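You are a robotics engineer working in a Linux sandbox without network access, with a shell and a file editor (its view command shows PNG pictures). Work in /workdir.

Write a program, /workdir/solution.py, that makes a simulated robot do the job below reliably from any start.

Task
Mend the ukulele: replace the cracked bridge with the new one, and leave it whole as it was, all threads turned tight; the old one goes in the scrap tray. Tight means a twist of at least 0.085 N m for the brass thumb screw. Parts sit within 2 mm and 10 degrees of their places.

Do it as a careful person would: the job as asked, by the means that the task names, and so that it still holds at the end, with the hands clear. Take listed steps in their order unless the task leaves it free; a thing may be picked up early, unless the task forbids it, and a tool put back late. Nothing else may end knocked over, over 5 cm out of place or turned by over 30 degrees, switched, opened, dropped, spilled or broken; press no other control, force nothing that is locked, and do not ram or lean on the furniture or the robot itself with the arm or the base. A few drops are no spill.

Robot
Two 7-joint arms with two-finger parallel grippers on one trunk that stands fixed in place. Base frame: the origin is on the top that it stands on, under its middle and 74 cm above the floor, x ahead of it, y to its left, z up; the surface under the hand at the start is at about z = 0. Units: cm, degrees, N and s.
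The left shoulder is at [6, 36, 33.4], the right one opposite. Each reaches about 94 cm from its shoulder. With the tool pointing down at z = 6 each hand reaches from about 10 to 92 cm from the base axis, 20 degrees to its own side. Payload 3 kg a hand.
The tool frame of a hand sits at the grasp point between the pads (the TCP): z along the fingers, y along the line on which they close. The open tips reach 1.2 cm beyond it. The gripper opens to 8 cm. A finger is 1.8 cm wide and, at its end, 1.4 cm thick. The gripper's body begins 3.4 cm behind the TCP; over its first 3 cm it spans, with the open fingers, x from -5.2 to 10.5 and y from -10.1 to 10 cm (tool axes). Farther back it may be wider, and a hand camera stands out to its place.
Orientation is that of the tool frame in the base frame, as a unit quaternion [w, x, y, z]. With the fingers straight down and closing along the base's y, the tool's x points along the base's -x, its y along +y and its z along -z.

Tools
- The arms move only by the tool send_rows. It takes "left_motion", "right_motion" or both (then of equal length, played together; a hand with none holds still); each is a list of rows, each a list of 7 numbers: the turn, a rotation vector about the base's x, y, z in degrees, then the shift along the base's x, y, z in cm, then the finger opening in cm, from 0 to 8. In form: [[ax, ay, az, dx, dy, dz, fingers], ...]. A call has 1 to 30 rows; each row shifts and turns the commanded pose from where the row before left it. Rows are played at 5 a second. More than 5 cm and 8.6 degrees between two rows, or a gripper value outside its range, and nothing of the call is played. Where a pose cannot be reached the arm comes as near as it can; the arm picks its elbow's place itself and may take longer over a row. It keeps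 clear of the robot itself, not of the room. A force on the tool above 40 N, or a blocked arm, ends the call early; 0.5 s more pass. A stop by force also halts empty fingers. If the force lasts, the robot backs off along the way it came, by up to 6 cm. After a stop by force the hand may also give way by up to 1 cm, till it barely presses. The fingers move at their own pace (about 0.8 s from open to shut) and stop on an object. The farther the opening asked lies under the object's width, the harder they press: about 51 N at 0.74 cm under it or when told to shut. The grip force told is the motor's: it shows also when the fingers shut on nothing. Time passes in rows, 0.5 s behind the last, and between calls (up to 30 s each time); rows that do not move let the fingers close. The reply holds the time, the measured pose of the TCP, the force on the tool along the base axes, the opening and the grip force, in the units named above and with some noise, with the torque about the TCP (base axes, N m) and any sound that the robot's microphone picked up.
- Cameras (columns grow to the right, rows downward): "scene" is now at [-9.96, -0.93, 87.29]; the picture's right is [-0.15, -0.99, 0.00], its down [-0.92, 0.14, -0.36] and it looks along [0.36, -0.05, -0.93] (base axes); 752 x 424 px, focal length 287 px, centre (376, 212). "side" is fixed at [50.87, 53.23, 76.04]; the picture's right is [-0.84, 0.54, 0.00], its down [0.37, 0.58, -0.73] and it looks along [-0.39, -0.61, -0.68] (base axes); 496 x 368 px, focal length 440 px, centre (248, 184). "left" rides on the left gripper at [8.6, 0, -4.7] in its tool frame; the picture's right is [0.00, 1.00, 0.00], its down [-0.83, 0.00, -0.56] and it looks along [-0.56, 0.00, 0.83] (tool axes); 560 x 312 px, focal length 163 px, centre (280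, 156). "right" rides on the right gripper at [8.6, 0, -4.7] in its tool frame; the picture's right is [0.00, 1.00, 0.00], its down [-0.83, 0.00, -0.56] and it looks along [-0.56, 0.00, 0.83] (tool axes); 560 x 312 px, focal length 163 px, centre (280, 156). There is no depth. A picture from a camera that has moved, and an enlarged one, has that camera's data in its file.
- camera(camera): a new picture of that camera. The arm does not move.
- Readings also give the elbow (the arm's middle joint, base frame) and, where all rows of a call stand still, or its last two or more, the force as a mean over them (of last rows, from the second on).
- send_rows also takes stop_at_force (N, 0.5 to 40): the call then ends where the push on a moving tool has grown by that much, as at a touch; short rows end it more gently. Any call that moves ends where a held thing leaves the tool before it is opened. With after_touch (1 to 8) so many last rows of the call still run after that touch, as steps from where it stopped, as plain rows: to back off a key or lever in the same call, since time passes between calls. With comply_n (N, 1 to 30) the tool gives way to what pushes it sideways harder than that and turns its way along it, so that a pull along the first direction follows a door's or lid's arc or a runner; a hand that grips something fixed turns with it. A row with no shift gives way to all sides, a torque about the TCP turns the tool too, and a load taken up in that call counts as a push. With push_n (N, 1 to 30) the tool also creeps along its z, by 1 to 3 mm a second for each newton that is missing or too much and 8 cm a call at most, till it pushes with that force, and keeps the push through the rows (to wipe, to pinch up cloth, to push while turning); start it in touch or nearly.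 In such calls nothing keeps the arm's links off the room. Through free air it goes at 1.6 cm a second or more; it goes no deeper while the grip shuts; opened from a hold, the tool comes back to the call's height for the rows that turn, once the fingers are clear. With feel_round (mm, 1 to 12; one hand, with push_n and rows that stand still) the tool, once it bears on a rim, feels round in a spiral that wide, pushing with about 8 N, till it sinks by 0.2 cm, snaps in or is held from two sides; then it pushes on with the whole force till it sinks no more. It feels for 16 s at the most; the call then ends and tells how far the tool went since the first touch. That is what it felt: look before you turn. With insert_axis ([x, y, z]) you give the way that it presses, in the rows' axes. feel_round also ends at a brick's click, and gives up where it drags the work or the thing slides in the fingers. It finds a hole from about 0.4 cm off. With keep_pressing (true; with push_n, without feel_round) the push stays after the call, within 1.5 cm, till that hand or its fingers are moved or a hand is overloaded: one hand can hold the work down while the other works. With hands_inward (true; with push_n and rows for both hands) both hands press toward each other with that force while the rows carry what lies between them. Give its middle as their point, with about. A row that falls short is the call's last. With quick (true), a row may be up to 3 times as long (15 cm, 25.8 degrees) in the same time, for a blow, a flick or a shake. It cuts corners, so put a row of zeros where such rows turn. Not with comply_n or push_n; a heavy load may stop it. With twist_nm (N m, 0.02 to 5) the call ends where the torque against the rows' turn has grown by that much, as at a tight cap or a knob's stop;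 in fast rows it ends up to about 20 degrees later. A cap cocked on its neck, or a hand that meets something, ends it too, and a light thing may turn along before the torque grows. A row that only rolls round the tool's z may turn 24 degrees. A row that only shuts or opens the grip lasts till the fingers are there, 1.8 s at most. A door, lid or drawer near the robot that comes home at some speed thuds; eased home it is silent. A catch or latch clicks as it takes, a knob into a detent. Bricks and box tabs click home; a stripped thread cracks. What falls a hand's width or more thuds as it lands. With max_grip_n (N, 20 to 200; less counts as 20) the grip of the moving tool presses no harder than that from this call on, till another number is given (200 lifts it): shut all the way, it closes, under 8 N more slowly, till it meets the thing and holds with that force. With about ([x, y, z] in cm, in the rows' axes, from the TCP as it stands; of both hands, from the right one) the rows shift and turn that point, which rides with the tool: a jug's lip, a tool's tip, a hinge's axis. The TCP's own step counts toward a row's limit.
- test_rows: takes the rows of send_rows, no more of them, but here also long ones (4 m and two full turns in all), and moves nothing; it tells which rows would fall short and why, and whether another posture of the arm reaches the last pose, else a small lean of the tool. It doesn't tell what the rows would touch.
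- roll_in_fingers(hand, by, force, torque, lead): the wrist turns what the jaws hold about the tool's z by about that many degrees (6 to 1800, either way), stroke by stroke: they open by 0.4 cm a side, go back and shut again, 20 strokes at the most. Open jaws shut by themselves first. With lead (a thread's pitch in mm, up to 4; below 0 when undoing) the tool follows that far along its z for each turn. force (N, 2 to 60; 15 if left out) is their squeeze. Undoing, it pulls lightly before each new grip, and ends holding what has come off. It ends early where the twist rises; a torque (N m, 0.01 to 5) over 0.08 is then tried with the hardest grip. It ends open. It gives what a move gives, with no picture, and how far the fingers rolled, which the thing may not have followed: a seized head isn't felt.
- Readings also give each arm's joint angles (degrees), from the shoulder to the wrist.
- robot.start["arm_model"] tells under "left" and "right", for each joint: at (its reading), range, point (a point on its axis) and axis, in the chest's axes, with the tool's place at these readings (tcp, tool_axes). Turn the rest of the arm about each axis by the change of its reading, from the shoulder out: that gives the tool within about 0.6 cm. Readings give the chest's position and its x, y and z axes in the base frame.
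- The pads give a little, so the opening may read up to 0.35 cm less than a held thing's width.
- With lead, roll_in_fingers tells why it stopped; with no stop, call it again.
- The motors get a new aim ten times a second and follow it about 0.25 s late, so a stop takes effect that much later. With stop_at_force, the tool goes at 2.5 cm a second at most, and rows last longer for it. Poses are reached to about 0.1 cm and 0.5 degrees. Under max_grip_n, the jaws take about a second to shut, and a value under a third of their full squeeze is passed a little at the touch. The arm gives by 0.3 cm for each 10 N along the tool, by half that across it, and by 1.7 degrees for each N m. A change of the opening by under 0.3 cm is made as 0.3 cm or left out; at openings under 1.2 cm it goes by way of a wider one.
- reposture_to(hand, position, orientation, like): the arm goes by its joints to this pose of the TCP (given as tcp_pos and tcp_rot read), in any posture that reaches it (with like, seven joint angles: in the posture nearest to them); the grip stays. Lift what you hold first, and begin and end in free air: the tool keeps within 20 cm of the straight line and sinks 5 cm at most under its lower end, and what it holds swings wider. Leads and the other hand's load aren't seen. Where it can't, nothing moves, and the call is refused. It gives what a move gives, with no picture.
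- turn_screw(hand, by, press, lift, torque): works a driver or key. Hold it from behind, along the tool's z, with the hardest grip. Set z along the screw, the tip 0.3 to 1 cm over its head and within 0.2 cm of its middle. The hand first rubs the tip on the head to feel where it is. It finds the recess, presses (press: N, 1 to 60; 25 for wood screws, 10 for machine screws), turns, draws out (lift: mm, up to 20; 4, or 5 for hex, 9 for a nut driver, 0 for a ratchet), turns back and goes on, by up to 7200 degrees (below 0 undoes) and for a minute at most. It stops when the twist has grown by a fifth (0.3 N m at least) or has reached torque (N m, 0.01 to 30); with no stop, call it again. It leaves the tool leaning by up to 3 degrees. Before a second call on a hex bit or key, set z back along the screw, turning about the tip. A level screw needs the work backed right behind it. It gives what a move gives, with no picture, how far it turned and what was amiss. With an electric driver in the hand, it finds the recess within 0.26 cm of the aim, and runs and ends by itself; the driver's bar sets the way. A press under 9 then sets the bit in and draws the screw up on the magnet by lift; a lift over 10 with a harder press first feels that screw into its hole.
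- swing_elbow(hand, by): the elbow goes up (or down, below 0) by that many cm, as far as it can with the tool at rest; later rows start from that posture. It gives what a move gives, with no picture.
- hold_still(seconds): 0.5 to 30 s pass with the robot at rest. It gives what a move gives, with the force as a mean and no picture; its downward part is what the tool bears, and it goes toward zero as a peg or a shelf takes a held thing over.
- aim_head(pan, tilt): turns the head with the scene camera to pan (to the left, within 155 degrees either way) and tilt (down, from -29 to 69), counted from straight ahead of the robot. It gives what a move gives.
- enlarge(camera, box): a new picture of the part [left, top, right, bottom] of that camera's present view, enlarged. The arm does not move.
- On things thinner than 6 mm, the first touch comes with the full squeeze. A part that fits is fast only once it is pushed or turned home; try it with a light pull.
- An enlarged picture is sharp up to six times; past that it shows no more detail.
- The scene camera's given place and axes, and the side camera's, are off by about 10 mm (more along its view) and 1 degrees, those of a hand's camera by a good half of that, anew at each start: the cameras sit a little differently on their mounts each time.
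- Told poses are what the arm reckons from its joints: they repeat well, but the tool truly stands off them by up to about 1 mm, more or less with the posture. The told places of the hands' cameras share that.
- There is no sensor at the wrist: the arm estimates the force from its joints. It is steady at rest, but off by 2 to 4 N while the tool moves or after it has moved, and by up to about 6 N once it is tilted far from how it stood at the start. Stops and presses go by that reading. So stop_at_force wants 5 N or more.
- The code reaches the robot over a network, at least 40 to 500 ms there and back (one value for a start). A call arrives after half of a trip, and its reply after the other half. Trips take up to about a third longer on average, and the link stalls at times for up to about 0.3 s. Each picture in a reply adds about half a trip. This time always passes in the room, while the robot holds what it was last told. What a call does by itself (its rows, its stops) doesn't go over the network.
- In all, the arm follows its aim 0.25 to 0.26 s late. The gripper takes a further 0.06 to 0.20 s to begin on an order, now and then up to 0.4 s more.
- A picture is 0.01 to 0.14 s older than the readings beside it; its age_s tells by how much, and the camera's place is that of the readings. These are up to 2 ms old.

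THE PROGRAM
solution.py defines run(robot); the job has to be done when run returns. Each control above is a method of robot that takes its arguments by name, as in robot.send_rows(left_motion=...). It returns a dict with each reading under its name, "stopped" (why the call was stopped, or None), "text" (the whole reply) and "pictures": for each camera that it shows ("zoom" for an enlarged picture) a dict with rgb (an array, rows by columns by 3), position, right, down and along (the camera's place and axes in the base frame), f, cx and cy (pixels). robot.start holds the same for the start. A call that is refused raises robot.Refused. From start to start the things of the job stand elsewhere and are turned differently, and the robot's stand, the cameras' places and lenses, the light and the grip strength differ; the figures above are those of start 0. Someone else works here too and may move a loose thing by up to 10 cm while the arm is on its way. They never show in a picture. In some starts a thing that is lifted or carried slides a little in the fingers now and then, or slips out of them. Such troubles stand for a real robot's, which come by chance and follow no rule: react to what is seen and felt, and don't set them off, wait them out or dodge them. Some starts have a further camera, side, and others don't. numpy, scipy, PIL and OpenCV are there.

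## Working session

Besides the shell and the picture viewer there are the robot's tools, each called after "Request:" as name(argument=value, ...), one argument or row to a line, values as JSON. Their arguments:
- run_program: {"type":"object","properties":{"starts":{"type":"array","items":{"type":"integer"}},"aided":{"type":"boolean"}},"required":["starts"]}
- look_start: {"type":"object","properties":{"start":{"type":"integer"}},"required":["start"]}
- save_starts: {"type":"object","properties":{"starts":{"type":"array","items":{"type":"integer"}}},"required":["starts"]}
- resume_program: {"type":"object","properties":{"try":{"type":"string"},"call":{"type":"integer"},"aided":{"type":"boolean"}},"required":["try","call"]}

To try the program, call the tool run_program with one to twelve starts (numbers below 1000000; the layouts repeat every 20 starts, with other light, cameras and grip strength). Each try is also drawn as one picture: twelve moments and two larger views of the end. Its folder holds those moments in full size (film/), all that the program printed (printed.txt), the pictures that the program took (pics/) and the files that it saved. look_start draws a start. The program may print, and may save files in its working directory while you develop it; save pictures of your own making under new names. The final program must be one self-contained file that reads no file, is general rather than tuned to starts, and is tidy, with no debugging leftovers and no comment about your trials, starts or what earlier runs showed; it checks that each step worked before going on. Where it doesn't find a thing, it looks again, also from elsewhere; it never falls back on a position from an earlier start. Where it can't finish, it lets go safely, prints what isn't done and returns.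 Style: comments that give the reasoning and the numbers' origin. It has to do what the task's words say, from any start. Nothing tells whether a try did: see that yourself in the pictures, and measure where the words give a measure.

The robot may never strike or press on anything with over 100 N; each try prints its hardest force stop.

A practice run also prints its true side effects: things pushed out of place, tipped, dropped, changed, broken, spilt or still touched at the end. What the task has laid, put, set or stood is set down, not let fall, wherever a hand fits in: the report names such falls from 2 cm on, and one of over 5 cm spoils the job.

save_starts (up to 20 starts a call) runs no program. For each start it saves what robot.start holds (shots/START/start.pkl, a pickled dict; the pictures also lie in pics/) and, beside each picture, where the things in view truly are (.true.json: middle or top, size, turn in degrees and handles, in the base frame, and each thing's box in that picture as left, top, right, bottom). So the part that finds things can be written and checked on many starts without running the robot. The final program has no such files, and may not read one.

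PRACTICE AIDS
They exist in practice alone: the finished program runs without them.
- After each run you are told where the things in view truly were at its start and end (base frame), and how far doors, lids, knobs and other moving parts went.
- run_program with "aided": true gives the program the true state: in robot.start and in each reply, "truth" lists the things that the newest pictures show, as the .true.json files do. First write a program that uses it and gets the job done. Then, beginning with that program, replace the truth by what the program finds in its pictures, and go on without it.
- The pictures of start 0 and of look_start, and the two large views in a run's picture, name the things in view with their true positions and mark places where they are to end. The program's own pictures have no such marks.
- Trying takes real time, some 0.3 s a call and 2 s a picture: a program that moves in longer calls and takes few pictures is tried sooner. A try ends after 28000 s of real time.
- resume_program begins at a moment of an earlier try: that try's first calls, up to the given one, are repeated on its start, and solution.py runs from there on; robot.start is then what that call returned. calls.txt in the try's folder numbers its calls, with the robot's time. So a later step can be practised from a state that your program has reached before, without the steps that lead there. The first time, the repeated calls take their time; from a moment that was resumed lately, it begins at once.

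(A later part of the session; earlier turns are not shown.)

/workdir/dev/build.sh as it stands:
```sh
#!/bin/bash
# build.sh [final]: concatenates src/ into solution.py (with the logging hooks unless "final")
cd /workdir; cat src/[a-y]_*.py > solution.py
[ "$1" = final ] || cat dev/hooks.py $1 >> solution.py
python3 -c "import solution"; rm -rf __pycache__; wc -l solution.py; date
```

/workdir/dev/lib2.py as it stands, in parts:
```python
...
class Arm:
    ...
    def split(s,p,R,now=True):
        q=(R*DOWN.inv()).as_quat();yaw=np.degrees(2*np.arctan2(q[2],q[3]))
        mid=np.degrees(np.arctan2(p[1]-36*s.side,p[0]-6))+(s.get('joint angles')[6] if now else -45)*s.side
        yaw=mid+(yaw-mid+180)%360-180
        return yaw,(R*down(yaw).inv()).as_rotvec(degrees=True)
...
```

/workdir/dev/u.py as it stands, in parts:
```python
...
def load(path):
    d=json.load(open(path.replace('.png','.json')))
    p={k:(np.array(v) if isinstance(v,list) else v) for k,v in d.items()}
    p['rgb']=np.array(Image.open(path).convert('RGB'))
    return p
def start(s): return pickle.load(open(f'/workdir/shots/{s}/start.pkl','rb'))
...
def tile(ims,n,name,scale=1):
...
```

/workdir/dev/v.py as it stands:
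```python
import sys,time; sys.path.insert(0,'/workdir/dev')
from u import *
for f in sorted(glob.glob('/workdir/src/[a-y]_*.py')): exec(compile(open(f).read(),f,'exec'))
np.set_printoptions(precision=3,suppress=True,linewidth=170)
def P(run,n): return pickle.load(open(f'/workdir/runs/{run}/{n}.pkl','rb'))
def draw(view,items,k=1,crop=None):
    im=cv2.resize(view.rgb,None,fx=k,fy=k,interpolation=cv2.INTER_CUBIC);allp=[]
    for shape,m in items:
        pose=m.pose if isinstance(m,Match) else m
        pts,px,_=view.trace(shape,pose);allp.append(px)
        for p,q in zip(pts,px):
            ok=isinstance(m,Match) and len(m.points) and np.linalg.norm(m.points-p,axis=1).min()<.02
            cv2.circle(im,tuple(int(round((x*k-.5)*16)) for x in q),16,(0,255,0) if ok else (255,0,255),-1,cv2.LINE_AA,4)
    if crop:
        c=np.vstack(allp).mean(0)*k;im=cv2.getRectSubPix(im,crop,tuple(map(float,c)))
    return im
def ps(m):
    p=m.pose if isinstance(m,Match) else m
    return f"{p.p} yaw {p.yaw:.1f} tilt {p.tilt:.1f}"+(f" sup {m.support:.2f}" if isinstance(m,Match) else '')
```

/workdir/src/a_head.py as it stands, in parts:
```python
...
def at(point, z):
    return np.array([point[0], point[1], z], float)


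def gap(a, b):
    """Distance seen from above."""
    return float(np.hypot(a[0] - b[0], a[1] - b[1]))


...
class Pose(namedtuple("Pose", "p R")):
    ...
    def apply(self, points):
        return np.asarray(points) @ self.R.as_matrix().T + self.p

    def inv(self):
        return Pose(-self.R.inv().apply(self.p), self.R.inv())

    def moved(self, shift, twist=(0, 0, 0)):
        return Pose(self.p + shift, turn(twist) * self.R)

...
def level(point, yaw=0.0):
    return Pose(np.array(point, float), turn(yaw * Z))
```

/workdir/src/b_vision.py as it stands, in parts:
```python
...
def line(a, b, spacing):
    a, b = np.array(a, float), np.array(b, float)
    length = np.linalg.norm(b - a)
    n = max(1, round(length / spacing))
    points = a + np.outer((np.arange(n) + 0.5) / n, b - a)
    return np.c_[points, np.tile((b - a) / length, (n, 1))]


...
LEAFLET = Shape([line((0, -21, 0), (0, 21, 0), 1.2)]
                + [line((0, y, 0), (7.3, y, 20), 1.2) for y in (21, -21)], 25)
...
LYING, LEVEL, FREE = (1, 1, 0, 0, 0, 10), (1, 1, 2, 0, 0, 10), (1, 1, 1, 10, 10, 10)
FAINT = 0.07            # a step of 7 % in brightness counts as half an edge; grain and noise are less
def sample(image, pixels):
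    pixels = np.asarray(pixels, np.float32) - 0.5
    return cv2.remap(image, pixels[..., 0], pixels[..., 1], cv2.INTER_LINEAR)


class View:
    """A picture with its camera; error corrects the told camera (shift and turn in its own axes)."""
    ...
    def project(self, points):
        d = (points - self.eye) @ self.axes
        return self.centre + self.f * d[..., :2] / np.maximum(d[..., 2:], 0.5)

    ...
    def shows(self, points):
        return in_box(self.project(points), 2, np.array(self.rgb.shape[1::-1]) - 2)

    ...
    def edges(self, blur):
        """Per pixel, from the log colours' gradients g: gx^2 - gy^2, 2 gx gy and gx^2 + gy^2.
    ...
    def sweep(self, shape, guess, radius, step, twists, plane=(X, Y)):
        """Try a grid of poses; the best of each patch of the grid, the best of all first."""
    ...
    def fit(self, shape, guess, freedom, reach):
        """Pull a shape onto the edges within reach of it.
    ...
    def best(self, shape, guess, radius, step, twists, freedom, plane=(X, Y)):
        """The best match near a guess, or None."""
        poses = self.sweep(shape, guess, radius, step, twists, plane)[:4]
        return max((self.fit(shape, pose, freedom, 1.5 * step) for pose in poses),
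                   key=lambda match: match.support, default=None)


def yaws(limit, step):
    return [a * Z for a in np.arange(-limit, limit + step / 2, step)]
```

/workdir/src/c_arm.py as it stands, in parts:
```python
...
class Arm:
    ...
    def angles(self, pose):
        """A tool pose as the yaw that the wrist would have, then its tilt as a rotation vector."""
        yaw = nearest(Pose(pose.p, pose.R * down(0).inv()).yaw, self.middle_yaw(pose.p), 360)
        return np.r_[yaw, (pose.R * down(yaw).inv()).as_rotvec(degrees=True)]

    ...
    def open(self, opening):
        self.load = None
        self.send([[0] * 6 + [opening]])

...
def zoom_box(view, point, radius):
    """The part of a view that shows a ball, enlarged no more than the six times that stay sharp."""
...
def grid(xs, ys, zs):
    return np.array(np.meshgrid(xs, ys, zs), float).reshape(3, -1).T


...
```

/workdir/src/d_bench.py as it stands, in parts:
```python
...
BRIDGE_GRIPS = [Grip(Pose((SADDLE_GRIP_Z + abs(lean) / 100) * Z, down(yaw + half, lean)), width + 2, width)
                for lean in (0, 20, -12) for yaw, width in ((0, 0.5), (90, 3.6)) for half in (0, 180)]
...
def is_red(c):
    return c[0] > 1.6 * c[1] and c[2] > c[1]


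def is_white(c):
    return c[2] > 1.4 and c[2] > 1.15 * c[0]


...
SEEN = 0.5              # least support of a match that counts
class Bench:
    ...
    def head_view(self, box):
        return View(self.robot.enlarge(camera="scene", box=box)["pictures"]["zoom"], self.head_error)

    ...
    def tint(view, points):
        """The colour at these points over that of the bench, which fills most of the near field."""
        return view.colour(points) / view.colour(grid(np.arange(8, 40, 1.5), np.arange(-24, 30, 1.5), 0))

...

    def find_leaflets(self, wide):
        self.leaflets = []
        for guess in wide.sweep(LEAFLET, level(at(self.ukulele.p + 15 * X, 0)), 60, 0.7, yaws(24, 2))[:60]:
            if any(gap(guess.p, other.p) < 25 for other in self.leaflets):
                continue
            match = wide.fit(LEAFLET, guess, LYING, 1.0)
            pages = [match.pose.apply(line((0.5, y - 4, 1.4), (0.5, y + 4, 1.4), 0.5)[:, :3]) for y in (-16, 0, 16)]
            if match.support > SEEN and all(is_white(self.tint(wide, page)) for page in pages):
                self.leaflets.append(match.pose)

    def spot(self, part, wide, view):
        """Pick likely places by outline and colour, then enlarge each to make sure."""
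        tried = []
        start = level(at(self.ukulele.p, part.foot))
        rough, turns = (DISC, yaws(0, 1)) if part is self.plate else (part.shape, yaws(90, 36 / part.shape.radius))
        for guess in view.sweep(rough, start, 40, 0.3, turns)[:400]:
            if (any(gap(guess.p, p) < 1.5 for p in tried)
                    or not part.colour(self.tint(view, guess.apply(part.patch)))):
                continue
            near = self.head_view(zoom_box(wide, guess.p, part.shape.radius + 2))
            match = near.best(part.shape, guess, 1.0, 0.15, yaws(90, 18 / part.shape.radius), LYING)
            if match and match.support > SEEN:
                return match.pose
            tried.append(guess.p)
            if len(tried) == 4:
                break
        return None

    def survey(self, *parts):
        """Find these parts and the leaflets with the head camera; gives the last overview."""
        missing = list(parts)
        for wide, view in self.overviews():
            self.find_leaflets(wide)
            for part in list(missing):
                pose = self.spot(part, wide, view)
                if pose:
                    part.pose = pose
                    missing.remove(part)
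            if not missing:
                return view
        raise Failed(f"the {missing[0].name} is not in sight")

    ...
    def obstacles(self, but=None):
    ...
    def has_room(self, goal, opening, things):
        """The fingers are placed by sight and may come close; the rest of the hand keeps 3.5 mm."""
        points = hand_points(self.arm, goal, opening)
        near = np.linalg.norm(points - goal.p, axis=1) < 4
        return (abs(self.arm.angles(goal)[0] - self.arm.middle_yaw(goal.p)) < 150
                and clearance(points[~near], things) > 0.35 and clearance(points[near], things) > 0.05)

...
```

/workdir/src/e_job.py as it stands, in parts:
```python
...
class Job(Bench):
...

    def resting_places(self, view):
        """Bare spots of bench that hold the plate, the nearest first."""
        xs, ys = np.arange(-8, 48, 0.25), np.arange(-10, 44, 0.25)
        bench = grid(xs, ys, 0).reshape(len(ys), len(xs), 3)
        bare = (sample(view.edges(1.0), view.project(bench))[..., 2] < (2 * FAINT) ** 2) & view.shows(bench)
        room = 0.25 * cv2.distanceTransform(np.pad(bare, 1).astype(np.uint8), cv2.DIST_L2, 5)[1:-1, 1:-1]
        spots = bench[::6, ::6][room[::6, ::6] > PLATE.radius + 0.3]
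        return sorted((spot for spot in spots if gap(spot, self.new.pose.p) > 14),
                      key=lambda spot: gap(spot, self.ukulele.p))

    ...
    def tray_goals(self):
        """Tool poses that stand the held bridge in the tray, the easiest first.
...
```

```bash
cd /workdir/dev; wc -l ../src/*; cat > t5.py <<'E'
from v import *
class Fake: pass
for s in (0,3,6,11):
    r=Fake();r.start=start(s);j=Job(r)
    T={t['name']:t for t in json.load(open(f'../shots/{s}/pics/000_scene.true.json'))['things']}
    j.ukulele=level(at(T['cover plate']['centre'],6.3));t=time.time()
    j.find_leaflets(View(r.start['pictures']['scene'],np.zeros(6)));print([ps(p*level((9.65,0,0))) for p in j.leaflets],[(t['centre'],t['yaw']) for n,t in T.items() if 'leaf' in n],time.time()-t)
j.ukulele=level([22,-2,6.3]);j.tray.pose=level([14,-25.5,0]);j.new.pose=level([31.2,20.3,0]);j.arm=j.left;j.old.held=BRIDGE_GRIPS[0].pose.inv()
v=View(P('010_start7','scene'),np.zeros(6));print(j.resting_places(v)[:5])
for p,pose in ((j.tray,j.tray.pose),(j.new,j.new.pose),(j.stand,level([16,16.5,0])),(j.plate,j.ukulele)): print(p.name,j.tint(v,pose.moved([-.6,-.1,0]).apply(p.patch)))
t=time.time();g=j.tray_goals();print(len(g),time.time()-t);th=j.obstacles();k=0
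for i,x in enumerate(g):
    if j.has_room(x,0,th):
        print(i,x.p,j.arm.angles(x),time.time()-t);k+=1
        if k>8: break
E
python3 t5.py
```

```text
   81 ../src/a_head.py
  240 ../src/b_vision.py
  202 ../src/c_arm.py
  330 ../src/d_bench.py
  302 ../src/e_job.py
 1155 total
['[ 50.223 -16.669   0.   ] yaw -4.6 tilt 0.0', '[52.036 50.527  0.   ] yaw 0.6 tilt 0.0', '[ 93.717 -20.132   0.   ] yaw -4.7 tilt 0.0', '[ -7.306 -21.215   0.   ] yaw 0.4 tilt 0.0', '[ 73.93  -61.377   0.   ] yaw 0.4 tilt 0.0'] [([50.5, -17.6, 13.3], -95.0), ([52.9, 50.0, 13.3], -90.0)] 3.7312190532684326
['[44.004  6.957  0.   ] yaw -4.5 tilt 0.0', '[50.673 53.443  0.   ] yaw -0.1 tilt 0.0', '[ 71.115 -49.573   0.   ] yaw 0.1 tilt 0.0', '[ 13.074 -50.676   0.   ] yaw 15.6 tilt 0.0'] [([46.0, 6.8, 13.3], -95.0), ([52.9, 55.0, 13.3], -90.0)] 3.8762640953063965
['[ 50.179 -19.389   0.   ] yaw -13.0 tilt 0.0', '[54.491 51.59   0.   ] yaw 0.8 tilt 0.0', '[-6.05  22.619  0.   ] yaw 1.4 tilt 0.0'] [([47.6, -20.6, 13.3], -104.0)] 3.622222661972046
['[45.814 -7.632  0.   ] yaw -2.8 tilt 0.0', '[55.556 57.675  0.   ] yaw -0.2 tilt 0.0', '[87.496 -9.4    0.   ] yaw -3.1 tilt 0.0'] [([48.3, -10.5, 13.3], -92.0), ([57.8, 55.0, 13.3], -90.0)] 3.7988333702087402
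[]
scrap tray [0.769 0.452 0.561]
new bridge [1.462 1.629 1.667]
screw stand [1.53  1.64  1.545]
cover plate [1.158 1.419 1.788]
11115 0.32413601875305176
211 [ 13.717 -23.276   2.73 ] [-142.589  -13.304   -8.889   -0.   ] 0.6045308113098145
264 [ 12.817 -23.276   2.73 ] [-142.589  -13.304   -8.889   -0.   ] 0.6793665885925293
350 [ 14.617 -23.276   2.73 ] [-157.589  -13.304   -8.889    0.   ] 0.7502052783966064
371 [ 13.717 -23.276   2.73 ] [-157.589  -13.304   -8.889    0.   ] 0.7683327198028564
446 [ 12.817 -23.276   2.73 ] [-157.589  -13.304   -8.889    0.   ] 0.8313243389129639
589 [ 14.617 -23.276   2.73 ] [-172.589  -13.304   -8.889   -0.   ] 1.0196824073791504
591 [ 14.757 -23.486   2.51 ] [-157.589   -6.652   -4.445    0.   ] 1.0237295627593994
614 [ 13.717 -23.276   2.73 ] [-172.589  -13.304   -8.889   -0.   ] 1.0518860816955566
666 [ 12.957 -23.486   2.51 ] [-142.589   -6.652   -4.445    0.   ] 1.1210803985595703
```

```bash
cd /workdir/dev; cat > t6.py <<'E'
from v import *
ims=[]
for r in (7,3,2):
    view=View(P(f'010_start{r}','scene'),np.zeros(6))
    xs, ys = np.arange(-12, 48, 0.25), np.arange(-10, 44, 0.25)
    bench = grid(xs, ys, 0).reshape(len(ys), len(xs), 3)
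    bare = (sample(view.edges(1.0), view.project(bench))[..., 2] < (2 * FAINT) ** 2) & view.shows(bench)
    room = 0.25 * cv2.distanceTransform(np.pad(bare, 1).astype(np.uint8), cv2.DIST_L2, 5)[1:-1, 1:-1];print(room.max())
    im=sample(view.rgb,view.project(bench));im[~bare]=(255,0,0);im[room>8.6]=(0,255,0);ims.append(im.transpose(1,0,2)[::-1,::-1])
tile(ims,3,'t',2)
E
python3 t6.py
```

```text
7.5
8.0
11.242249
```

View /workdir/pics/t.png

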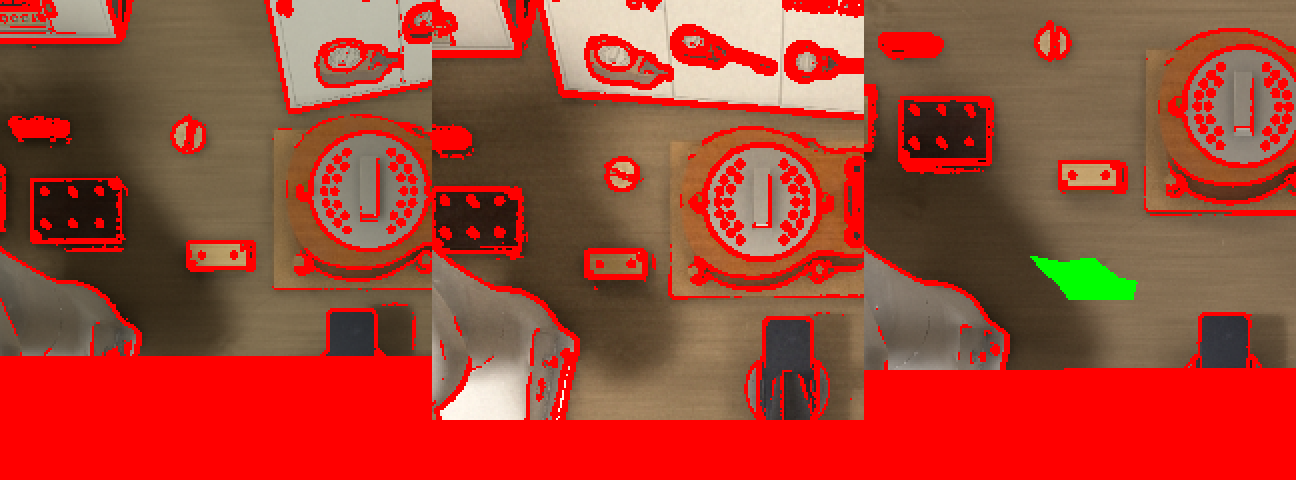

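```bash
cd /workdir/src && cat > ../dev/ed.py <<'E'
import glob
def rep(a,b,count=1):
    hits=[f for f in glob.glob('/workdir/src/*.py')+['/workdir/dev/hooks.py'] if a in open(f).read()]
    assert len(hits)==1,(hits,a[:80])
    s=open(hits[0]).read();assert count==0 or s.count(a)==count,(s.count(a),a[:80])
    open(hits[0],'w').write(s.replace(a,b))
def between(a,b,new):
    hits=[f for f in glob.glob('/workdir/src/*.py') if a in open(f).read()]
    assert len(hits)==1,(hits,a[:80])
    s=open(hits[0]).read();assert s.count(a)==1,a;i=s.index(a);j=s.index(b,i+len(a)) if b else len(s)
    open(hits[0],'w').write(s[:i]+new+s[j:])
E
cd ../dev; python3 - <<'E'
from ed import *
rep("c[0] > 1.6 * c[1]","c[0] > 1.35 * c[1]")
between("    def find_leaflets","    def spot",'''    def find_leaflets(self, wide):
        """Leaflets stand beyond the ukulele: white from end to end, with bare bench in front."""
        self.leaflets = []
        pages = [line((0.5, y - 4, 1.4), (0.5, y + 4, 1.4), 0.5)[:, :3] for y in (-16, 0, 16)]
        front = line((-1.5, -20, 0), (-1.5, 20, 0), 1)[:, :3]
        for guess in wide.sweep(LEAFLET, level(at(self.ukulele.p + (15, 15, 0), 0)), 45, 0.7, yaws(24, 2))[:60]:
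            if guess.p[0] < self.ukulele.p[0] or any(gap(guess.p, other.p) < 25 for other in self.leaflets):
                continue
            pose, support, *_ = wide.fit(LEAFLET, guess, LYING, 1.0)
            if (support > SEEN and all(is_white(self.tint(wide, pose.apply(page))) for page in pages)
                    and not is_white(self.tint(wide, pose.apply(front)))):
                self.leaflets.append(pose)

''')
rep("gives the last overview.","gives its wide view.")
rep("            if not missing:\n                return view","            if not missing:\n                return wide")
rep('''    def resting_places(self, view):
        """Bare spots of bench that hold the plate, the nearest first."""
        xs, ys = np.arange(-8, 48, 0.25), np.arange(-10, 44, 0.25)
''','''    def resting_places(self, wide):
        """Bare spots of bench round the screw stand that hold the plate, the nearest first."""
        view = self.head_view(zoom_box(wide, self.stand.pose.p, 24))
        xs, ys = (middle + np.arange(-24, 24, 0.25) for middle in self.stand.pose.p[:2])
''')
E
./build.sh
```

```text
1217 solution.py
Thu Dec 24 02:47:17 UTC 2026
```

Request:
run_program(
  starts=[20,23,28,31],
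  aided=true,
)

```text
start 20: the program ran to its end; ended at 36 s after 22 calls; force stops 0; side effects: none; picture: runs/014_start20/film.png
truly, at the start (base frame, cm): new bridge middle [32.1, 17.3, 0.8], turned -45.0 degrees; cover plate middle [22.0, -2.0, 6.6], turned -90.0 degrees; brass thumb screw middle [22.0, 5.3, 6.2], turned -90.0 degrees; brass thumb screw middle [22.0, -9.3, 6.2], turned -90.0 degrees; cracked bridge middle [22.0, -2.0, 5.8], turned -90.0 degrees; scrap tray top [14.0, -25.5, 0.4], turned 90.0 degrees; resonator leaflet middle [50.5, -17.6, 13.3], turned -95.0 degrees; pickup leaflet middle [52.9, 50.0, 13.3], turned -90.0 degrees; duster middle [43.9, -64.2, 2.5], its own corners [[45.2, -54.6, 0.1], [40.9, -63.3, 0.1], [43.8, -70.8, 0.1], [42.8, -60.4, 4.2]], 16% lying open; black screw coil middle [32.5, 39.0, 0.6], turned -90.0 degrees; polish bottle middle [27.5, -53.5, 4.1], turned -90.0 degrees
truly, at the end (base frame, cm): new bridge middle [32.1, 17.3, 0.8], turned -45.0 degrees; cover plate middle [22.0, -2.0, 6.6], turned -90.0 degrees; brass thumb screw middle [22.0, 5.3, 6.2], turned -90.0 degrees; brass thumb screw middle [22.0, -9.3, 6.2], turned -90.0 degrees; cracked bridge middle [22.0, -2.0, 5.8], turned -90.0 degrees; scrap tray top [14.0, -25.5, 0.4], turned 90.0 degrees; resonator ukulele middle [22.0, -17.7, 3.9], turned -90.0 degrees; resonator leaflet middle [50.5, -17.6, 13.3], turned -95.0 degrees
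Stopped: Refused('it found no way there; nothing moved'). Not done: find the ukulele and its parts; take out the tail screw; take out the neck screw; take off the cover plate; put the cracked bridge in the scrap tray; seat the new bridge; put the cover plate on; start the neck screw; start the tail screw; tighten the tail screw; tighten the neck screw

start 23: the program ran to its end; ended at 340 s after 129 calls; force stops 0; side effects: rz screw is still touched; picture: runs/014_start23/film.png
truly, at the start (base frame, cm): new bridge middle [27.7, 20.9, 0.8], turned 159.0 degrees; cover plate middle [22.0, 3.0, 6.6], turned -90.0 degrees; brass thumb screw middle [22.0, 10.3, 6.2], turned -90.0 degrees; brass thumb screw middle [22.0, -4.3, 6.2], turned -90.0 degrees; cracked bridge middle [22.0, 3.0, 5.8], turned -90.0 degrees; scrap tray top [14.0, -20.5, 0.4], turned 90.0 degrees; resonator leaflet middle [46.0, 6.8, 13.3], turned -95.0 degrees; pickup leaflet middle [52.8, 55.0, 13.3], turned -90.0 degrees; black screw coil middle [32.5, 44.0, 0.6], turned -90.0 degrees; open nickel cover middle [33.0, 55.0, 0.9], turned -90.0 degrees
truly, at the end (base frame, cm): new bridge middle [27.7, 20.9, 0.8], turned 159.0 degrees; cover plate middle [22.0, 2.9, 6.6], turned -89.0 degrees; brass thumb screw middle [15.9, 23.4, 1.6], turned 117.0 degrees; brass thumb screw middle [16.1, 19.6, 4.7], turned 147.0 degrees; cracked bridge middle [22.0, 2.8, 5.8], turned -89.0 degrees; scrap tray top [14.0, -20.5, 0.4], turned 90.0 degrees; pole slug middle [20.0, 36.1, 1.0], turned -90.0 degrees; resonator ukulele middle [22.2, -12.8, 3.9], turned -89.0 degrees; black screw coil middle [32.5, 44.0, 0.6], turned -90.0 degrees; resonator leaflet middle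 [46.0, 6.8, 13.3], turned -95.0 degrees; pickup base plate middle [24.0, 53.7, 2.4], turned -90.0 degrees; open nickel cover middle [33.0, 55.0, 0.9], turned -90.0 degrees; scrap tray middle [14.0, -20.5, 1.1], turned -90.0 degrees
Stopped: Failed('the hole for a thumb screw is not in sight'). Not done: take out the neck screw; take off the cover plate; put the cracked bridge in the scrap tray; seat the new bridge; put the cover plate on; start the neck screw; start the tail screw; tighten the tail screw; tighten the neck screw

start 28: the program ran to its end; ended at 470 s after 188 calls; force stops 0; side effects: none; picture: runs/014_start28/film.png
truly, at the start (base frame, cm): new bridge middle [33.9, 12.9, 0.8], turned -128.0 degrees; cover plate middle [32.0, -2.0, 6.6], turned -90.0 degrees; brass thumb screw middle [32.0, 5.3, 6.2], turned -90.0 degrees; brass thumb screw middle [32.0, -9.3, 6.2], turned -90.0 degrees; cracked bridge middle [32.0, -2.0, 5.8], turned -90.0 degrees; scrap tray top [24.0, -25.5, 0.4], turned 90.0 degrees; resonator leaflet middle [61.6, -0.2, 13.3], turned -92.0 degrees; black screw coil middle [42.5, 39.0, 0.6], turned -90.0 degrees; pickup leaflet middle [62.9, 50.0, 13.3], turned -90.0 degrees; polish bottle middle [37.5, -53.5, 4.1], turned -90.0 degrees; resonator ukulele middle [32.0, -17.7, 3.9], turned -90.0 degrees; duster middle [53.9, -64.3, 2.5], its own corners [[55.1, -54.6, 0.1], [50.9, -63.3, 0.1], [53.8, -70.9, 0.1], [52.7, -60.4, 4.2]], 16% lying open; open nickel cover middle [43.0, 50.0, 0.9], turned -90.0 degrees; oil vial middle [31.0, -54.5, 3.0], turned -90.0 degrees; pickup base plate middle [34.1, 48.7, 2.4], turned -90.0 degrees
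truly, at the end (base frame, cm): new bridge middle [33.9, 12.9, 0.8], turned -128.0 degrees; cover plate middle [13.8, 13.5, 1.1], turned 150.0 degrees; brass thumb screw middle [26.0, 18.5, 1.6], turned 89.0 degrees; brass thumb screw middle [26.1, 14.5, 1.6], turned 101.0 degrees; cracked bridge middle [32.0, -2.0, 5.8], turned -90.0 degrees; scrap tray top [24.0, -25.5, 0.4], turned 90.0 degrees; resonator ukulele middle [32.1, -17.7, 3.9], turned -90.0 degrees
Stopped: Failed('no hand can get at the cracked bridge'). Not done: put the cracked bridge in the scrap tray; seat the new bridge; put the cover plate on; start the neck screw; start the tail screw; tighten the tail screw; tighten the neck screw

start 31: the program ran to its end; ended at 80 s after 36 calls; force stops 0; side effects: none; picture: runs/014_start31/film.png
truly, at the start (base frame, cm): new bridge middle [42.0, 17.2, 0.8], turned 131.0 degrees; cover plate middle [27.0, 3.0, 6.6], turned -90.0 degrees; brass thumb screw middle [27.0, 10.3, 6.2], turned -90.0 degrees; brass thumb screw middle [27.0, -4.3, 6.2], turned -90.0 degrees; scrap tray top [19.0, -20.5, 0.4], turned 90.0 degrees; resonator leaflet middle [48.3, -10.5, 13.3], turned -92.0 degrees; pickup leaflet middle [57.9, 55.0, 13.3], turned -90.0 degrees; resonator ukulele middle [27.0, -12.7, 3.9], turned -90.0 degrees; black screw coil middle [37.5, 44.0, 0.6], turned -90.0 degrees
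truly, at the end (base frame, cm): new bridge middle [42.0, 17.2, 0.8], turned 131.0 degrees; cover plate middle [27.0, 3.0, 6.6], turned -90.0 degrees; brass thumb screw middle [27.0, 10.3, 6.2], turned -90.0 degrees; brass thumb screw middle [27.0, -4.3, 6.2], turned -90.0 degrees; cracked bridge middle [27.0, 3.0, 5.8], turned -90.0 degrees; scrap tray top [19.0, -20.5, 0.4], turned 90.0 degrees; resonator ukulele middle [27.0, -12.7, 3.9], turned -90.0 degrees; resonator leaflet middle [48.3, -10.5, 13.3], turned -92.0 degrees; scrap tray middle [19.0, -20.5, 1.1], turned -90.0 degrees; pole slug middle [25.0, 36.1, 1.0], turned -90.0 degrees
Stopped: Failed("the right hand's camera does not see the cover plate"). Not done: find the ukulele and its parts; take out the tail screw; take out the neck screw; take off the cover plate; put the cracked bridge in the scrap tray; seat the new bridge; put the cover plate on; start the neck screw; start the tail screw; tighten the tail screw; tighten the neck screw
```

```bash
cd /workdir/runs; tail -5 014_start20/log.txt | cut -c1-220; tail -4 014_start20/calls.txt | cut -c1-200; echo; tail -12 014_start31/log.txt | cut -c1-220; echo; tail -7 014_start23/log.txt | cut -c1-200; echo; cut -c1-190 014_start28/log.txt | sed -n '1,48p;70,200p'
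```

```text
25#15     m004_PLATE r 4 free [21.91 -2.    6.24] y0.4 t0.0 s0.76 ([22.0, -2.0, 6.6], -90.0, 0)
30#17    approach (0, 'left', array([21.9 ,  3.02, 16.14]), array([-179.,    0.,   -0.,    0.]), [67, -12, -3, 162, -2, 30, -114])
30#18     m005_PLATE r 4 free [22.17 -1.94  6.26] y0.5 t0.1 s0.74 ([22.0, -2.0, 6.6], -90.0, 0)
30#18    calibrate (array([ 0.1 ,  0.14,  0.03,  0.09, -0.09,  0.12]), '[22.05 -2.02  6.3 ] y0.3 t0.0')
30#18 == survey screw stand scrap tray new bridge cpu2
18 30.3 s enlarge
19 30.7 s test_rows
20 35.1 s send_rows
21 36.2 s reposture_to

31#17    approach (0, 'left', array([27.12,  7.68, 15.92]), array([-168.,   -0.,    0.,    0.]), [62, -14, -10, 164, -5, 29, -112])
31#18     m005_PLATE r 4 free [26.75  3.13  6.7 ] y0.0 t0.1 s0.96 ([27.0, 3.0, 6.6], -90.0, 0)
31#18    calibrate (array([ 0.18, -0.37,  0.21,  0.05,  0.09, -0.2 ]), '[26.99  2.97  6.3 ] y0.2 t0.0')
31#18 == survey screw stand scrap tray new bridge cpu2
42#26    find_leaflets (['[ 48.42 -10.44   0.  ] y-2.8 t0.0', '[58.57 54.31  0.  ] y-1.0 t0.0'], [])
42#27     m007_STAND r 1.0 ly [21.15 21.51  0.  ] y-0.0 t0.0 s0.74
42#28     m008_TRAY r 1.0 ly [ 19.09 -20.15   0.  ] y-1.6 t0.0 s0.62
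42#29     m009_BRIDGE r 1.0 ly [42.22 17.26  0.  ] y40.4 t0.0 s0.77 ([42.0, 17.2, 0.8], 131.0, 0)
76#32    approach (0, 'right', array([27.01,  2.94, 20.99]), array([107.,  -0.,   0.,   0.]), [61, -7, 1, 147, 0, 40, -45])
76#33     m010_PLATE r 4 free [26.77  2.51  7.29] y0.5 t0.3 s0.88 ([27.0, 3.0, 6.6], -90.0, 0)
80#35    approach (0, 'right', array([26.82, -2.49, 15.03]), array([173.,   0.,   0.,   0.]), [63, -6, -5, 157, -1, 28, -115])
80#36     m011_PLATE r 4 free [27.3   2.54  7.01] y0.7 t2.4 s0.46 ([27.0, 3.0, 6.6], -90.0, 0)

330#122     m038_HEAD r 0.4 ly [22.07 -4.41  6.81] y-15.9 t0.0 s0.84 ([22.1, -4.4, 6.7], 132.0, 0)
334#124    shut (array([22.05, -4.4 ,  8.23]), 1.28, 24.9)
339#127    approach (0, 'right', array([16.11, 19.53,  6.19]), array([90., -0., -0., -0.]), [72, 29, 8, 123, -8, 28, -4])
339#128     m039_SCREW r 0.2 ly [16.16 19.5   4.77] y-4.0 t0.5 s0.71 ([16.1, 19.6, 4.7], 147.0, 0)
339#128     m040_SCREW r 1.0 free [16.15 19.72  4.65] y-0.5 t1.3 s0.82 ([16.1, 19.6, 4.7], 147.0, 0)
339#128    measure_load (array([-0.19, -0.03,  1.54]), array([ 0.31, -1.23,  0.13]))
339#129     m041_HOLE r 1.2 ly [16.   19.45  1.6 ] y-0.0 t0.0 s0.49

0#0 == prepare cpu0
16#8     m002_PLATE r 0.45 lev [31.38 -1.15  8.09] y0.6 t0.0 s0.97 ([32.0, -2.0, 6.6], -90.0, 0)
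23#11    approach (0, 'left', array([32.24, -1.21, 20.95]), array([-100.,   -0.,    0.,    0.]), [56, -5, -2, 144, 0, 40, -45])
23#12     m003_PLATE r 4 free [31.49 -1.99  6.19] y-1.2 t0.4 s0.65 ([32.0, -2.0, 6.6], -90.0, 0)
28#14    approach (0, 'left', array([31.5 , -6.98, 15.01]), array([-34.,   0.,   0.,   0.]), [59, 9, 1, 137, 0, 34, 25])
28#15     m004_PLATE r 4 free [31.76 -2.57  6.16] y-0.1 t0.4 s0.69 ([32.0, -2.0, 6.6], -90.0, 0)
33#17    approach (0, 'left', array([31.69,  2.41, 15.96]), array([-168.,    0.,    0.,    0.]), [47, -3, 5, 152, 1, 31, -116])
33#18     m005_PLATE r 4 free [31.75 -1.54  6.19] y-0.0 t0.6 s0.63 ([32.0, -2.0, 6.6], -90.0, 0)
33#18    calibrate (array([ 0.52,  0.1 , -0.14,  0.08,  0.19, -1.29]), '[31.97 -2.09  6.3 ] y1.0 t0.0')
33#18 == survey screw stand scrap tray new bridge cpu2
46#26    find_leaflets (['[61.87  0.11  0.  ] y-1.6 t0.0', '[62.63 49.92  0.  ] y0.9 t0.0'], [])
46#27     m007_STAND r 1.0 ly [25.78 16.33  0.  ] y0.9 t0.0 s0.74
46#28     m008_TRAY r 1.0 ly [ 24.51 -25.66   0.  ] y0.8 t0.0 s0.60
46#29     m009_BRIDGE r 1.0 ly [33.73 12.88  0.  ] y-37.8 t0.0 s0.68 ([33.9, 12.9, 0.8], -128.0, 0)
83#32    approach (0, 'right', array([31.92, -2.19, 21.07]), array([98., -0.,  0., -0.]), [56, -10, -3, 150, -1, 40, -44])
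83#33     m010_PLATE r 4 free [31.7  -1.35  6.42] y0.1 t0.5 s0.77 ([32.0, -2.0, 6.6], -90.0, 0)
87#35    approach (0, 'right', array([31.71, -6.38, 14.92]), array([164.,   0.,   0.,   0.]), [59, -6, -10, 158, -1, 28, -114])
87#36     m011_PLATE r 4 free [31.25 -1.98  6.32] y-0.3 t0.5 s0.86 ([32.0, -2.0, 6.6], -90.0, 0)
93#38    approach (0, 'right', array([31.17,  3.05, 16.  ]), array([32.,  0., -0.,  0.]), [58, 3, 0, 144, 0, 32, 25])
93#39     m012_PLATE r 4 free [32.47 -1.5   6.36] y-0.2 t0.4 s0.77 ([32.0, -2.0, 6.6], -90.0, 0)
93#39    calibrate (array([-0.12, -0.62, -0.35,  0.09, -0.16, -0.49]), '[31.98 -2.03  6.3 ] y0.1 t0.0')
93#39 == take_out_screw 1 cpu32
96#41    approach (0, 'right', array([31.98,  5.22, 10.03]), array([20., -0.,  0.,  0.]), [65, 15, -6, 140, 4, 26, 35])
97#43     m013_EAR_HOLE r 0.6 ly [31.95  5.24  6.3 ] y-0.5 t0.0 s0.43
97#43     m014_HEAD r 0.8 lev [31.97  5.24  6.26] y-0.0 t0.0 s0.83 ([32.0, 5.3, 6.2], -90.0, 0)
97#43    screw_height -0.04
189#62     m015_EAR_HOLE r 0.6 ly [31.87  5.22  6.3 ] y1.1 t0.0 s0.53
189#62     m016_HEAD r 0.8 lev [31.86  5.24  6.77] y-0.0 t0.0 s0.79 ([31.9, 5.3, 6.7], 99.0, 0)
189#62    screw_height 0.467
189#62 == pick thumb screw cpu32
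193#64    approach (0, 'right', array([31.92,  5.24, 13.15]), array([90.,  0.,  0.,  0.]), [54, 10, 4, 140, -1, 30, -32])
193#65     m017_HEAD r 1.5 ly [31.91  5.19  6.77] y0.0 t0.0 s0.87 ([31.9, 5.3, 6.7], 99.0, 0)
196#67     m018_HEAD r 0.4 ly [31.93  5.21  6.77] y10.1 t0.0 s0.86 ([31.9, 5.3, 6.7], 99.0, 0)
200#69    shut (array([31.92,  5.24,  8.18]), 1.29, 30.7)
204#72    approach (0, 'right', array([25.74, 18.34,  6.18]), array([90., -0.,  0., -0.]), [65, 31, 5, 120, -5, 29, -17])
204#73     m019_SCREW r 0.2 ly [25.74 18.25  4.77] y0.7 t0.3 s0.68 ([25.7, 18.4, 4.7], 90.0, 0)
204#73     m020_SCREW r 1.0 free [25.73 18.49  4.64] y0.5 t1.0 s0.77 ([25.7, 18.4, 4.7], 90.0, 0)
204#73    measure_load (array([-0.16,  0.01,  1.54]), array([-0.07, -1.04, -0.09]))
204#74     m021_HOLE r 1.2 ly [26.  18.4  1.6] y-0.0 t0.0 s0.89
207#76     m022_SCREW r 0.2 ly [26.08 18.51  3.49] y0.2 t0.2 s0.57 ([26.1, 18.3, 3.6], 90.0, 1)
207#76     m023_SCREW r 1.0 free [26.07 18.42  3.55] y0.2 t0.5 s0.62 ([26.1, 18.3, 3.6], 90.0, 1)
207#76    measure_load (array([-0.15,  0.04,  1.48]), array([ 0.02, -1.31, -0.08]))
207#76     m024_HOLE r 0.3 ly [25.99 18.43  1.6 ] y-0.1 t0.0 s0.89
211#79    line_up [-0.01  0.    1.44]
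213#80   ! send_rows ['stopped in row 6 (right hand): the force on the tool changed by as much as was asked; the commanded pose now l'] [26.05, 18.34, 4.09] [2.1, -2.1, 1.5] 1.29
214#81   ! send_rows ['stopped in row 5 (right hand): the force on the tool changed by as much as was asked; the commanded pose now l'] [26.05, 18.39, 4.07] [2.0, -1.2, 1.0] 1.29
214#81    set_down (np.float64(0.99), '[26.   18.5   2.59] y0.4 t0.2')
216#83     m025_SCREW r 0.2 ly [26.01 18.32  3.47] y-0.4 t0.2 s0.49 ([26.0, 18.2, 3.5], 89.0, 7)
330#120     m036_HEAD r 1.5 ly [31.98 -9.36  6.73] y10.0 t0.0 s0.90 ([32.0, -9.3, 6.7], 104.0, 0)
333#122     m037_HEAD r 0.4 ly [31.98 -9.34  6.73] y4.0 t0.0 s0.91 ([32.0, -9.3, 6.7], 104.0, 0)
337#124    shut (array([32.06, -9.35,  8.13]), 1.29, 30.9)
343#127    approach (0, 'right', array([25.81, 14.29,  6.21]), array([90.,  0., -0., -0.]), [76, 26, -7, 128, 7, 25, -26])
343#128     m038_SCREW r 0.2 ly [25.78 14.38  4.81] y-1.6 t0.8 s0.66 ([25.8, 14.4, 4.8], 100.0, 1)
343#128     m039_SCREW r 1.0 free [25.78 14.56  4.72] y-0.1 t1.6 s0.70 ([25.8, 14.4, 4.8], 100.0, 1)
343#128    measure_load (array([-0.09,  0.04,  1.4 ]), array([ 0.26, -0.38,  1.43]))
343#129     m040_HOLE r 1.2 ly [25.98 14.44  1.6 ] y-0.0 t0.0 s0.89
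345#131     m041_SCREW r 0.2 ly [26.07 14.4   3.49] y-0.8 t0.2 s0.51 ([26.1, 14.4, 3.5], 100.0, 0)
345#131     m042_SCREW r 1.0 free [26.07 14.57  3.42] y-1.6 t1.3 s0.61 ([26.1, 14.4, 3.5], 100.0, 0)
345#131    measure_load (array([-0.18,  0.03,  1.48]), array([ 0.05, -1.76,  1.44]))
345#131     m043_HOLE r 0.3 ly [25.98 14.41  1.6 ] y-0.1 t0.0 s0.89
350#135    line_up [ 0.02 -0.05  1.31]
352#136   ! send_rows ['stopped in row 4 (right hand): the force on the tool changed by as much as was asked; the commanded pose now l'] [26.02, 14.26, 4.04] [0.1, 0.6, -0.2] 1.29
354#137   ! send_rows ['stopped in row 4 (right hand): the force on the tool changed by as much as was asked; the commanded pose now l'] [26.03, 14.3, 4.02] [-0.1, -0.4, 0.3] 1.29
354#137    set_down (np.float64(0.93), '[26.   14.45  2.53] y-1.6 t0.4')
355#139     m044_SCREW r 0.2 ly [26.03 14.36  3.58] y-3.9 t0.4 s0.61 ([26.0, 14.2, 3.7], 101.0, 5)
355#139     m045_SCREW r 1.0 free [26.03 14.23  3.63] y-1.8 t4.9 s0.73 ([26.0, 14.2, 3.7], 101.0, 5)
355#139    measure_load (array([-0.03,  0.01,  1.44]), array([0.12, 3.3 , 1.44]))
355#140     m046_HOLE r 0.4 ly [26.  14.4  1.6] y-0.1 t0.0 s0.89
358#142     m047_SCREW r 0.2 ly [26.   14.5   3.45] y-3.0 t0.4 s0.52 ([26.0, 14.4, 3.5], 101.0, 1)
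358#142     m048_SCREW r 1.0 free [26.   14.31  3.61] y-1.6 t2.5 s0.58 ([26.0, 14.4, 3.5], 101.0, 1)
358#142    measure_load (array([0.14, 0.02, 1.28]), array([-0.  ,  0.56,  1.44]))
358#142     m049_HOLE r 0.3 ly [25.98 14.41  1.6 ] y-0.2 t0.0 s0.89
363#146    line_up [ 0.01 -0.03  1.33]
366#147   ! send_rows ['stopped in row 11 (right hand): the force on the tool changed by as much as was asked; the commanded pose now '] [26.05, 14.52, 2.94] [0.1, -1.2, 0.2] 1.29
366#147    set_down (np.float64(0.06), '[26.03 14.39  1.66] y-1.6 t0.2')
369#150     m050_HEAD r 0.6 ly [26.03 14.42  1.6 ] y0.1 t0.0 s0.83 ([26.1, 14.5, 1.6], 101.0, 0)
369#150 == take_off_plate cpu37
369#150 == survey new bridge scrap tray cpu37
380#158    find_leaflets (['[61.87  0.11  0.  ] y-1.6 t0.0', '[62.63 50.    0.  ] y0.9 t0.0'], [])
380#159     m052_BRIDGE r 1.0 ly [33.72 12.88  0.  ] y-38.0 t0.0 s0.70 ([33.9, 12.9, 0.8], -128.0, 0)
380#160     m053_TRAY r 1.0 ly [ 24.51 -25.55   0.  ] y0.6 t0.0 s0.62
380#161    resting_places (17, [array([13.78, 13.33,  0.  ]), array([12.28, 11.83,  0.  ]), array([13.78, 14.83,  0.  ])])
380#161 == pick cover plate cpu66
420#164    approach (0, 'right', array([31.97, -2.08, 12.73]), array([180.,   0.,   0.,   0.]), [65, 3, -12, 151, 2, 26, -129])
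420#165     m054_PLATE r 1.5 ly [31.98 -2.03  6.3 ] y0.6 t0.0 s0.80 ([32.0, -2.0, 6.6], -90.0, 0)
424#167     m055_PLATE r 0.4 ly [31.98 -2.02  6.3 ] y0.6 t0.0 s0.87 ([32.0, -2.0, 6.6], -90.0, 0)
428#169    shut (array([31.93, -2.07,  7.82]), 2.11, 34.9)
435#172    approach (0, 'right', array([13.73, 13.45,  4.86]), array([61., -0.,  0.,  0.]), [95, 25, -12, 136, 15, 21, 10])
435#173     m056_PLATE r 0.2 ly [13.55 13.34  3.34] y-119.5 t0.4 s0.44 ([13.7, 13.4, 3.6], 150.0, 0)
435#173     m057_PLATE r 1.0 free [13.68 13.4   3.24] y-119.8 t0.5 s0.93 ([13.7, 13.4, 3.6], 150.0, 0)
435#173    measure_load (array([0.06, 0.01, 1.62]), array([-0.15, -0.4 ,  0.27]))
441#174   ! send_rows ['stopped in row 19 (right hand): the force on the tool changed by as much as was asked; the commanded pose now '] [13.85, 13.5, 2.31] [1.0, -0.4, -0.4] 2.11
441#174    set_down (np.float64(-0.11), '[13.8  13.45  0.69] y-120.4 t0.1')
443#177     m058_PLATE r 1.5 ly [13.83 13.38  0.8 ] y-120.1 t0.0 s0.81 ([13.8, 13.5, 1.1], 150.0, 0)
443#177 == scrap_old_bridge cpu69
463#184    approach (0, 'left', array([31.95, -1.91, 14.  ]), array([-180.,    0.,    0.,    0.]), [63, 5, -7, 145, 1, 30, -125])
463#185     m059_WELL r 0.8 ly [31.85 -2.05  6.3 ] y1.0 t0.0 s0.58
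463#185 == pick cracked bridge cpu69
470#188    approach (None, 'left', array([32.01,  2.73, 44.25]), array([-52.,   0.,  -0.,   0.]), [51, -25, 1, 128, 0, 77, 0])
```

```bash
cd /workdir/dev; cat >> v.py <<'E'
def mkpose(x): return x and Pose(np.array(x[0]),Rotation.from_quat(x[1]))
def meas(run,n=None):
    f=run if n is None else sorted(glob.glob(f'/workdir/runs/{run}*/m{n:03d}_*.pkl'))[-1]
    d=pickle.load(open(f,'rb'));pic=dict(d['picture'],rgb=cv2.imread(f[:f.rindex('/')+1]+d['file']+'.png')[...,::-1].copy())
    v=View(pic,np.zeros(6),mkpose(d['tool']),d['opening']);v.eye,v.axes=d['eye'],d['axes']
    d.update(view=v,S=globals().get(d['shape']),guess=mkpose(d['guess']),pose=mkpose(d['pose']),f=f);return d
E
cat > m.py <<'E'
# m.py [-r] cols scale run:n,n,n ...   draws logged matches (-r: fit again with the present code)
from v import *
a=sys.argv[1:];redo=a[0]=='-r';a=a[redo:];ims=[]
for x in a[2:]:
    run,ns=x.split(':')
    for n in ns.split(','):
        d=meas(run,int(n));v=d['view']
        m=v.best(d['S'],d['guess'],*d['args'],**d['kw']) if redo else d['pose'] and v.fit(d['S'],d['pose'],[0]*6,0)
        if redo: print(run,n,d['shape'],m and ps(m))
        im=draw(v,[(d['S'],m or d['guess'])],float(a[1])*560/v.rgb.shape[1]);cv2.putText(im,f'{run} {n}',(4,14),0,.45,(255,255,0));ims.append(im)
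tile(ims,int(a[0]),'t')
E
python3 m.py 2 1.35 014_start31:11,8 014_start28:3,20,13,59 014_start23:41,40
```

```text
(no output)
```

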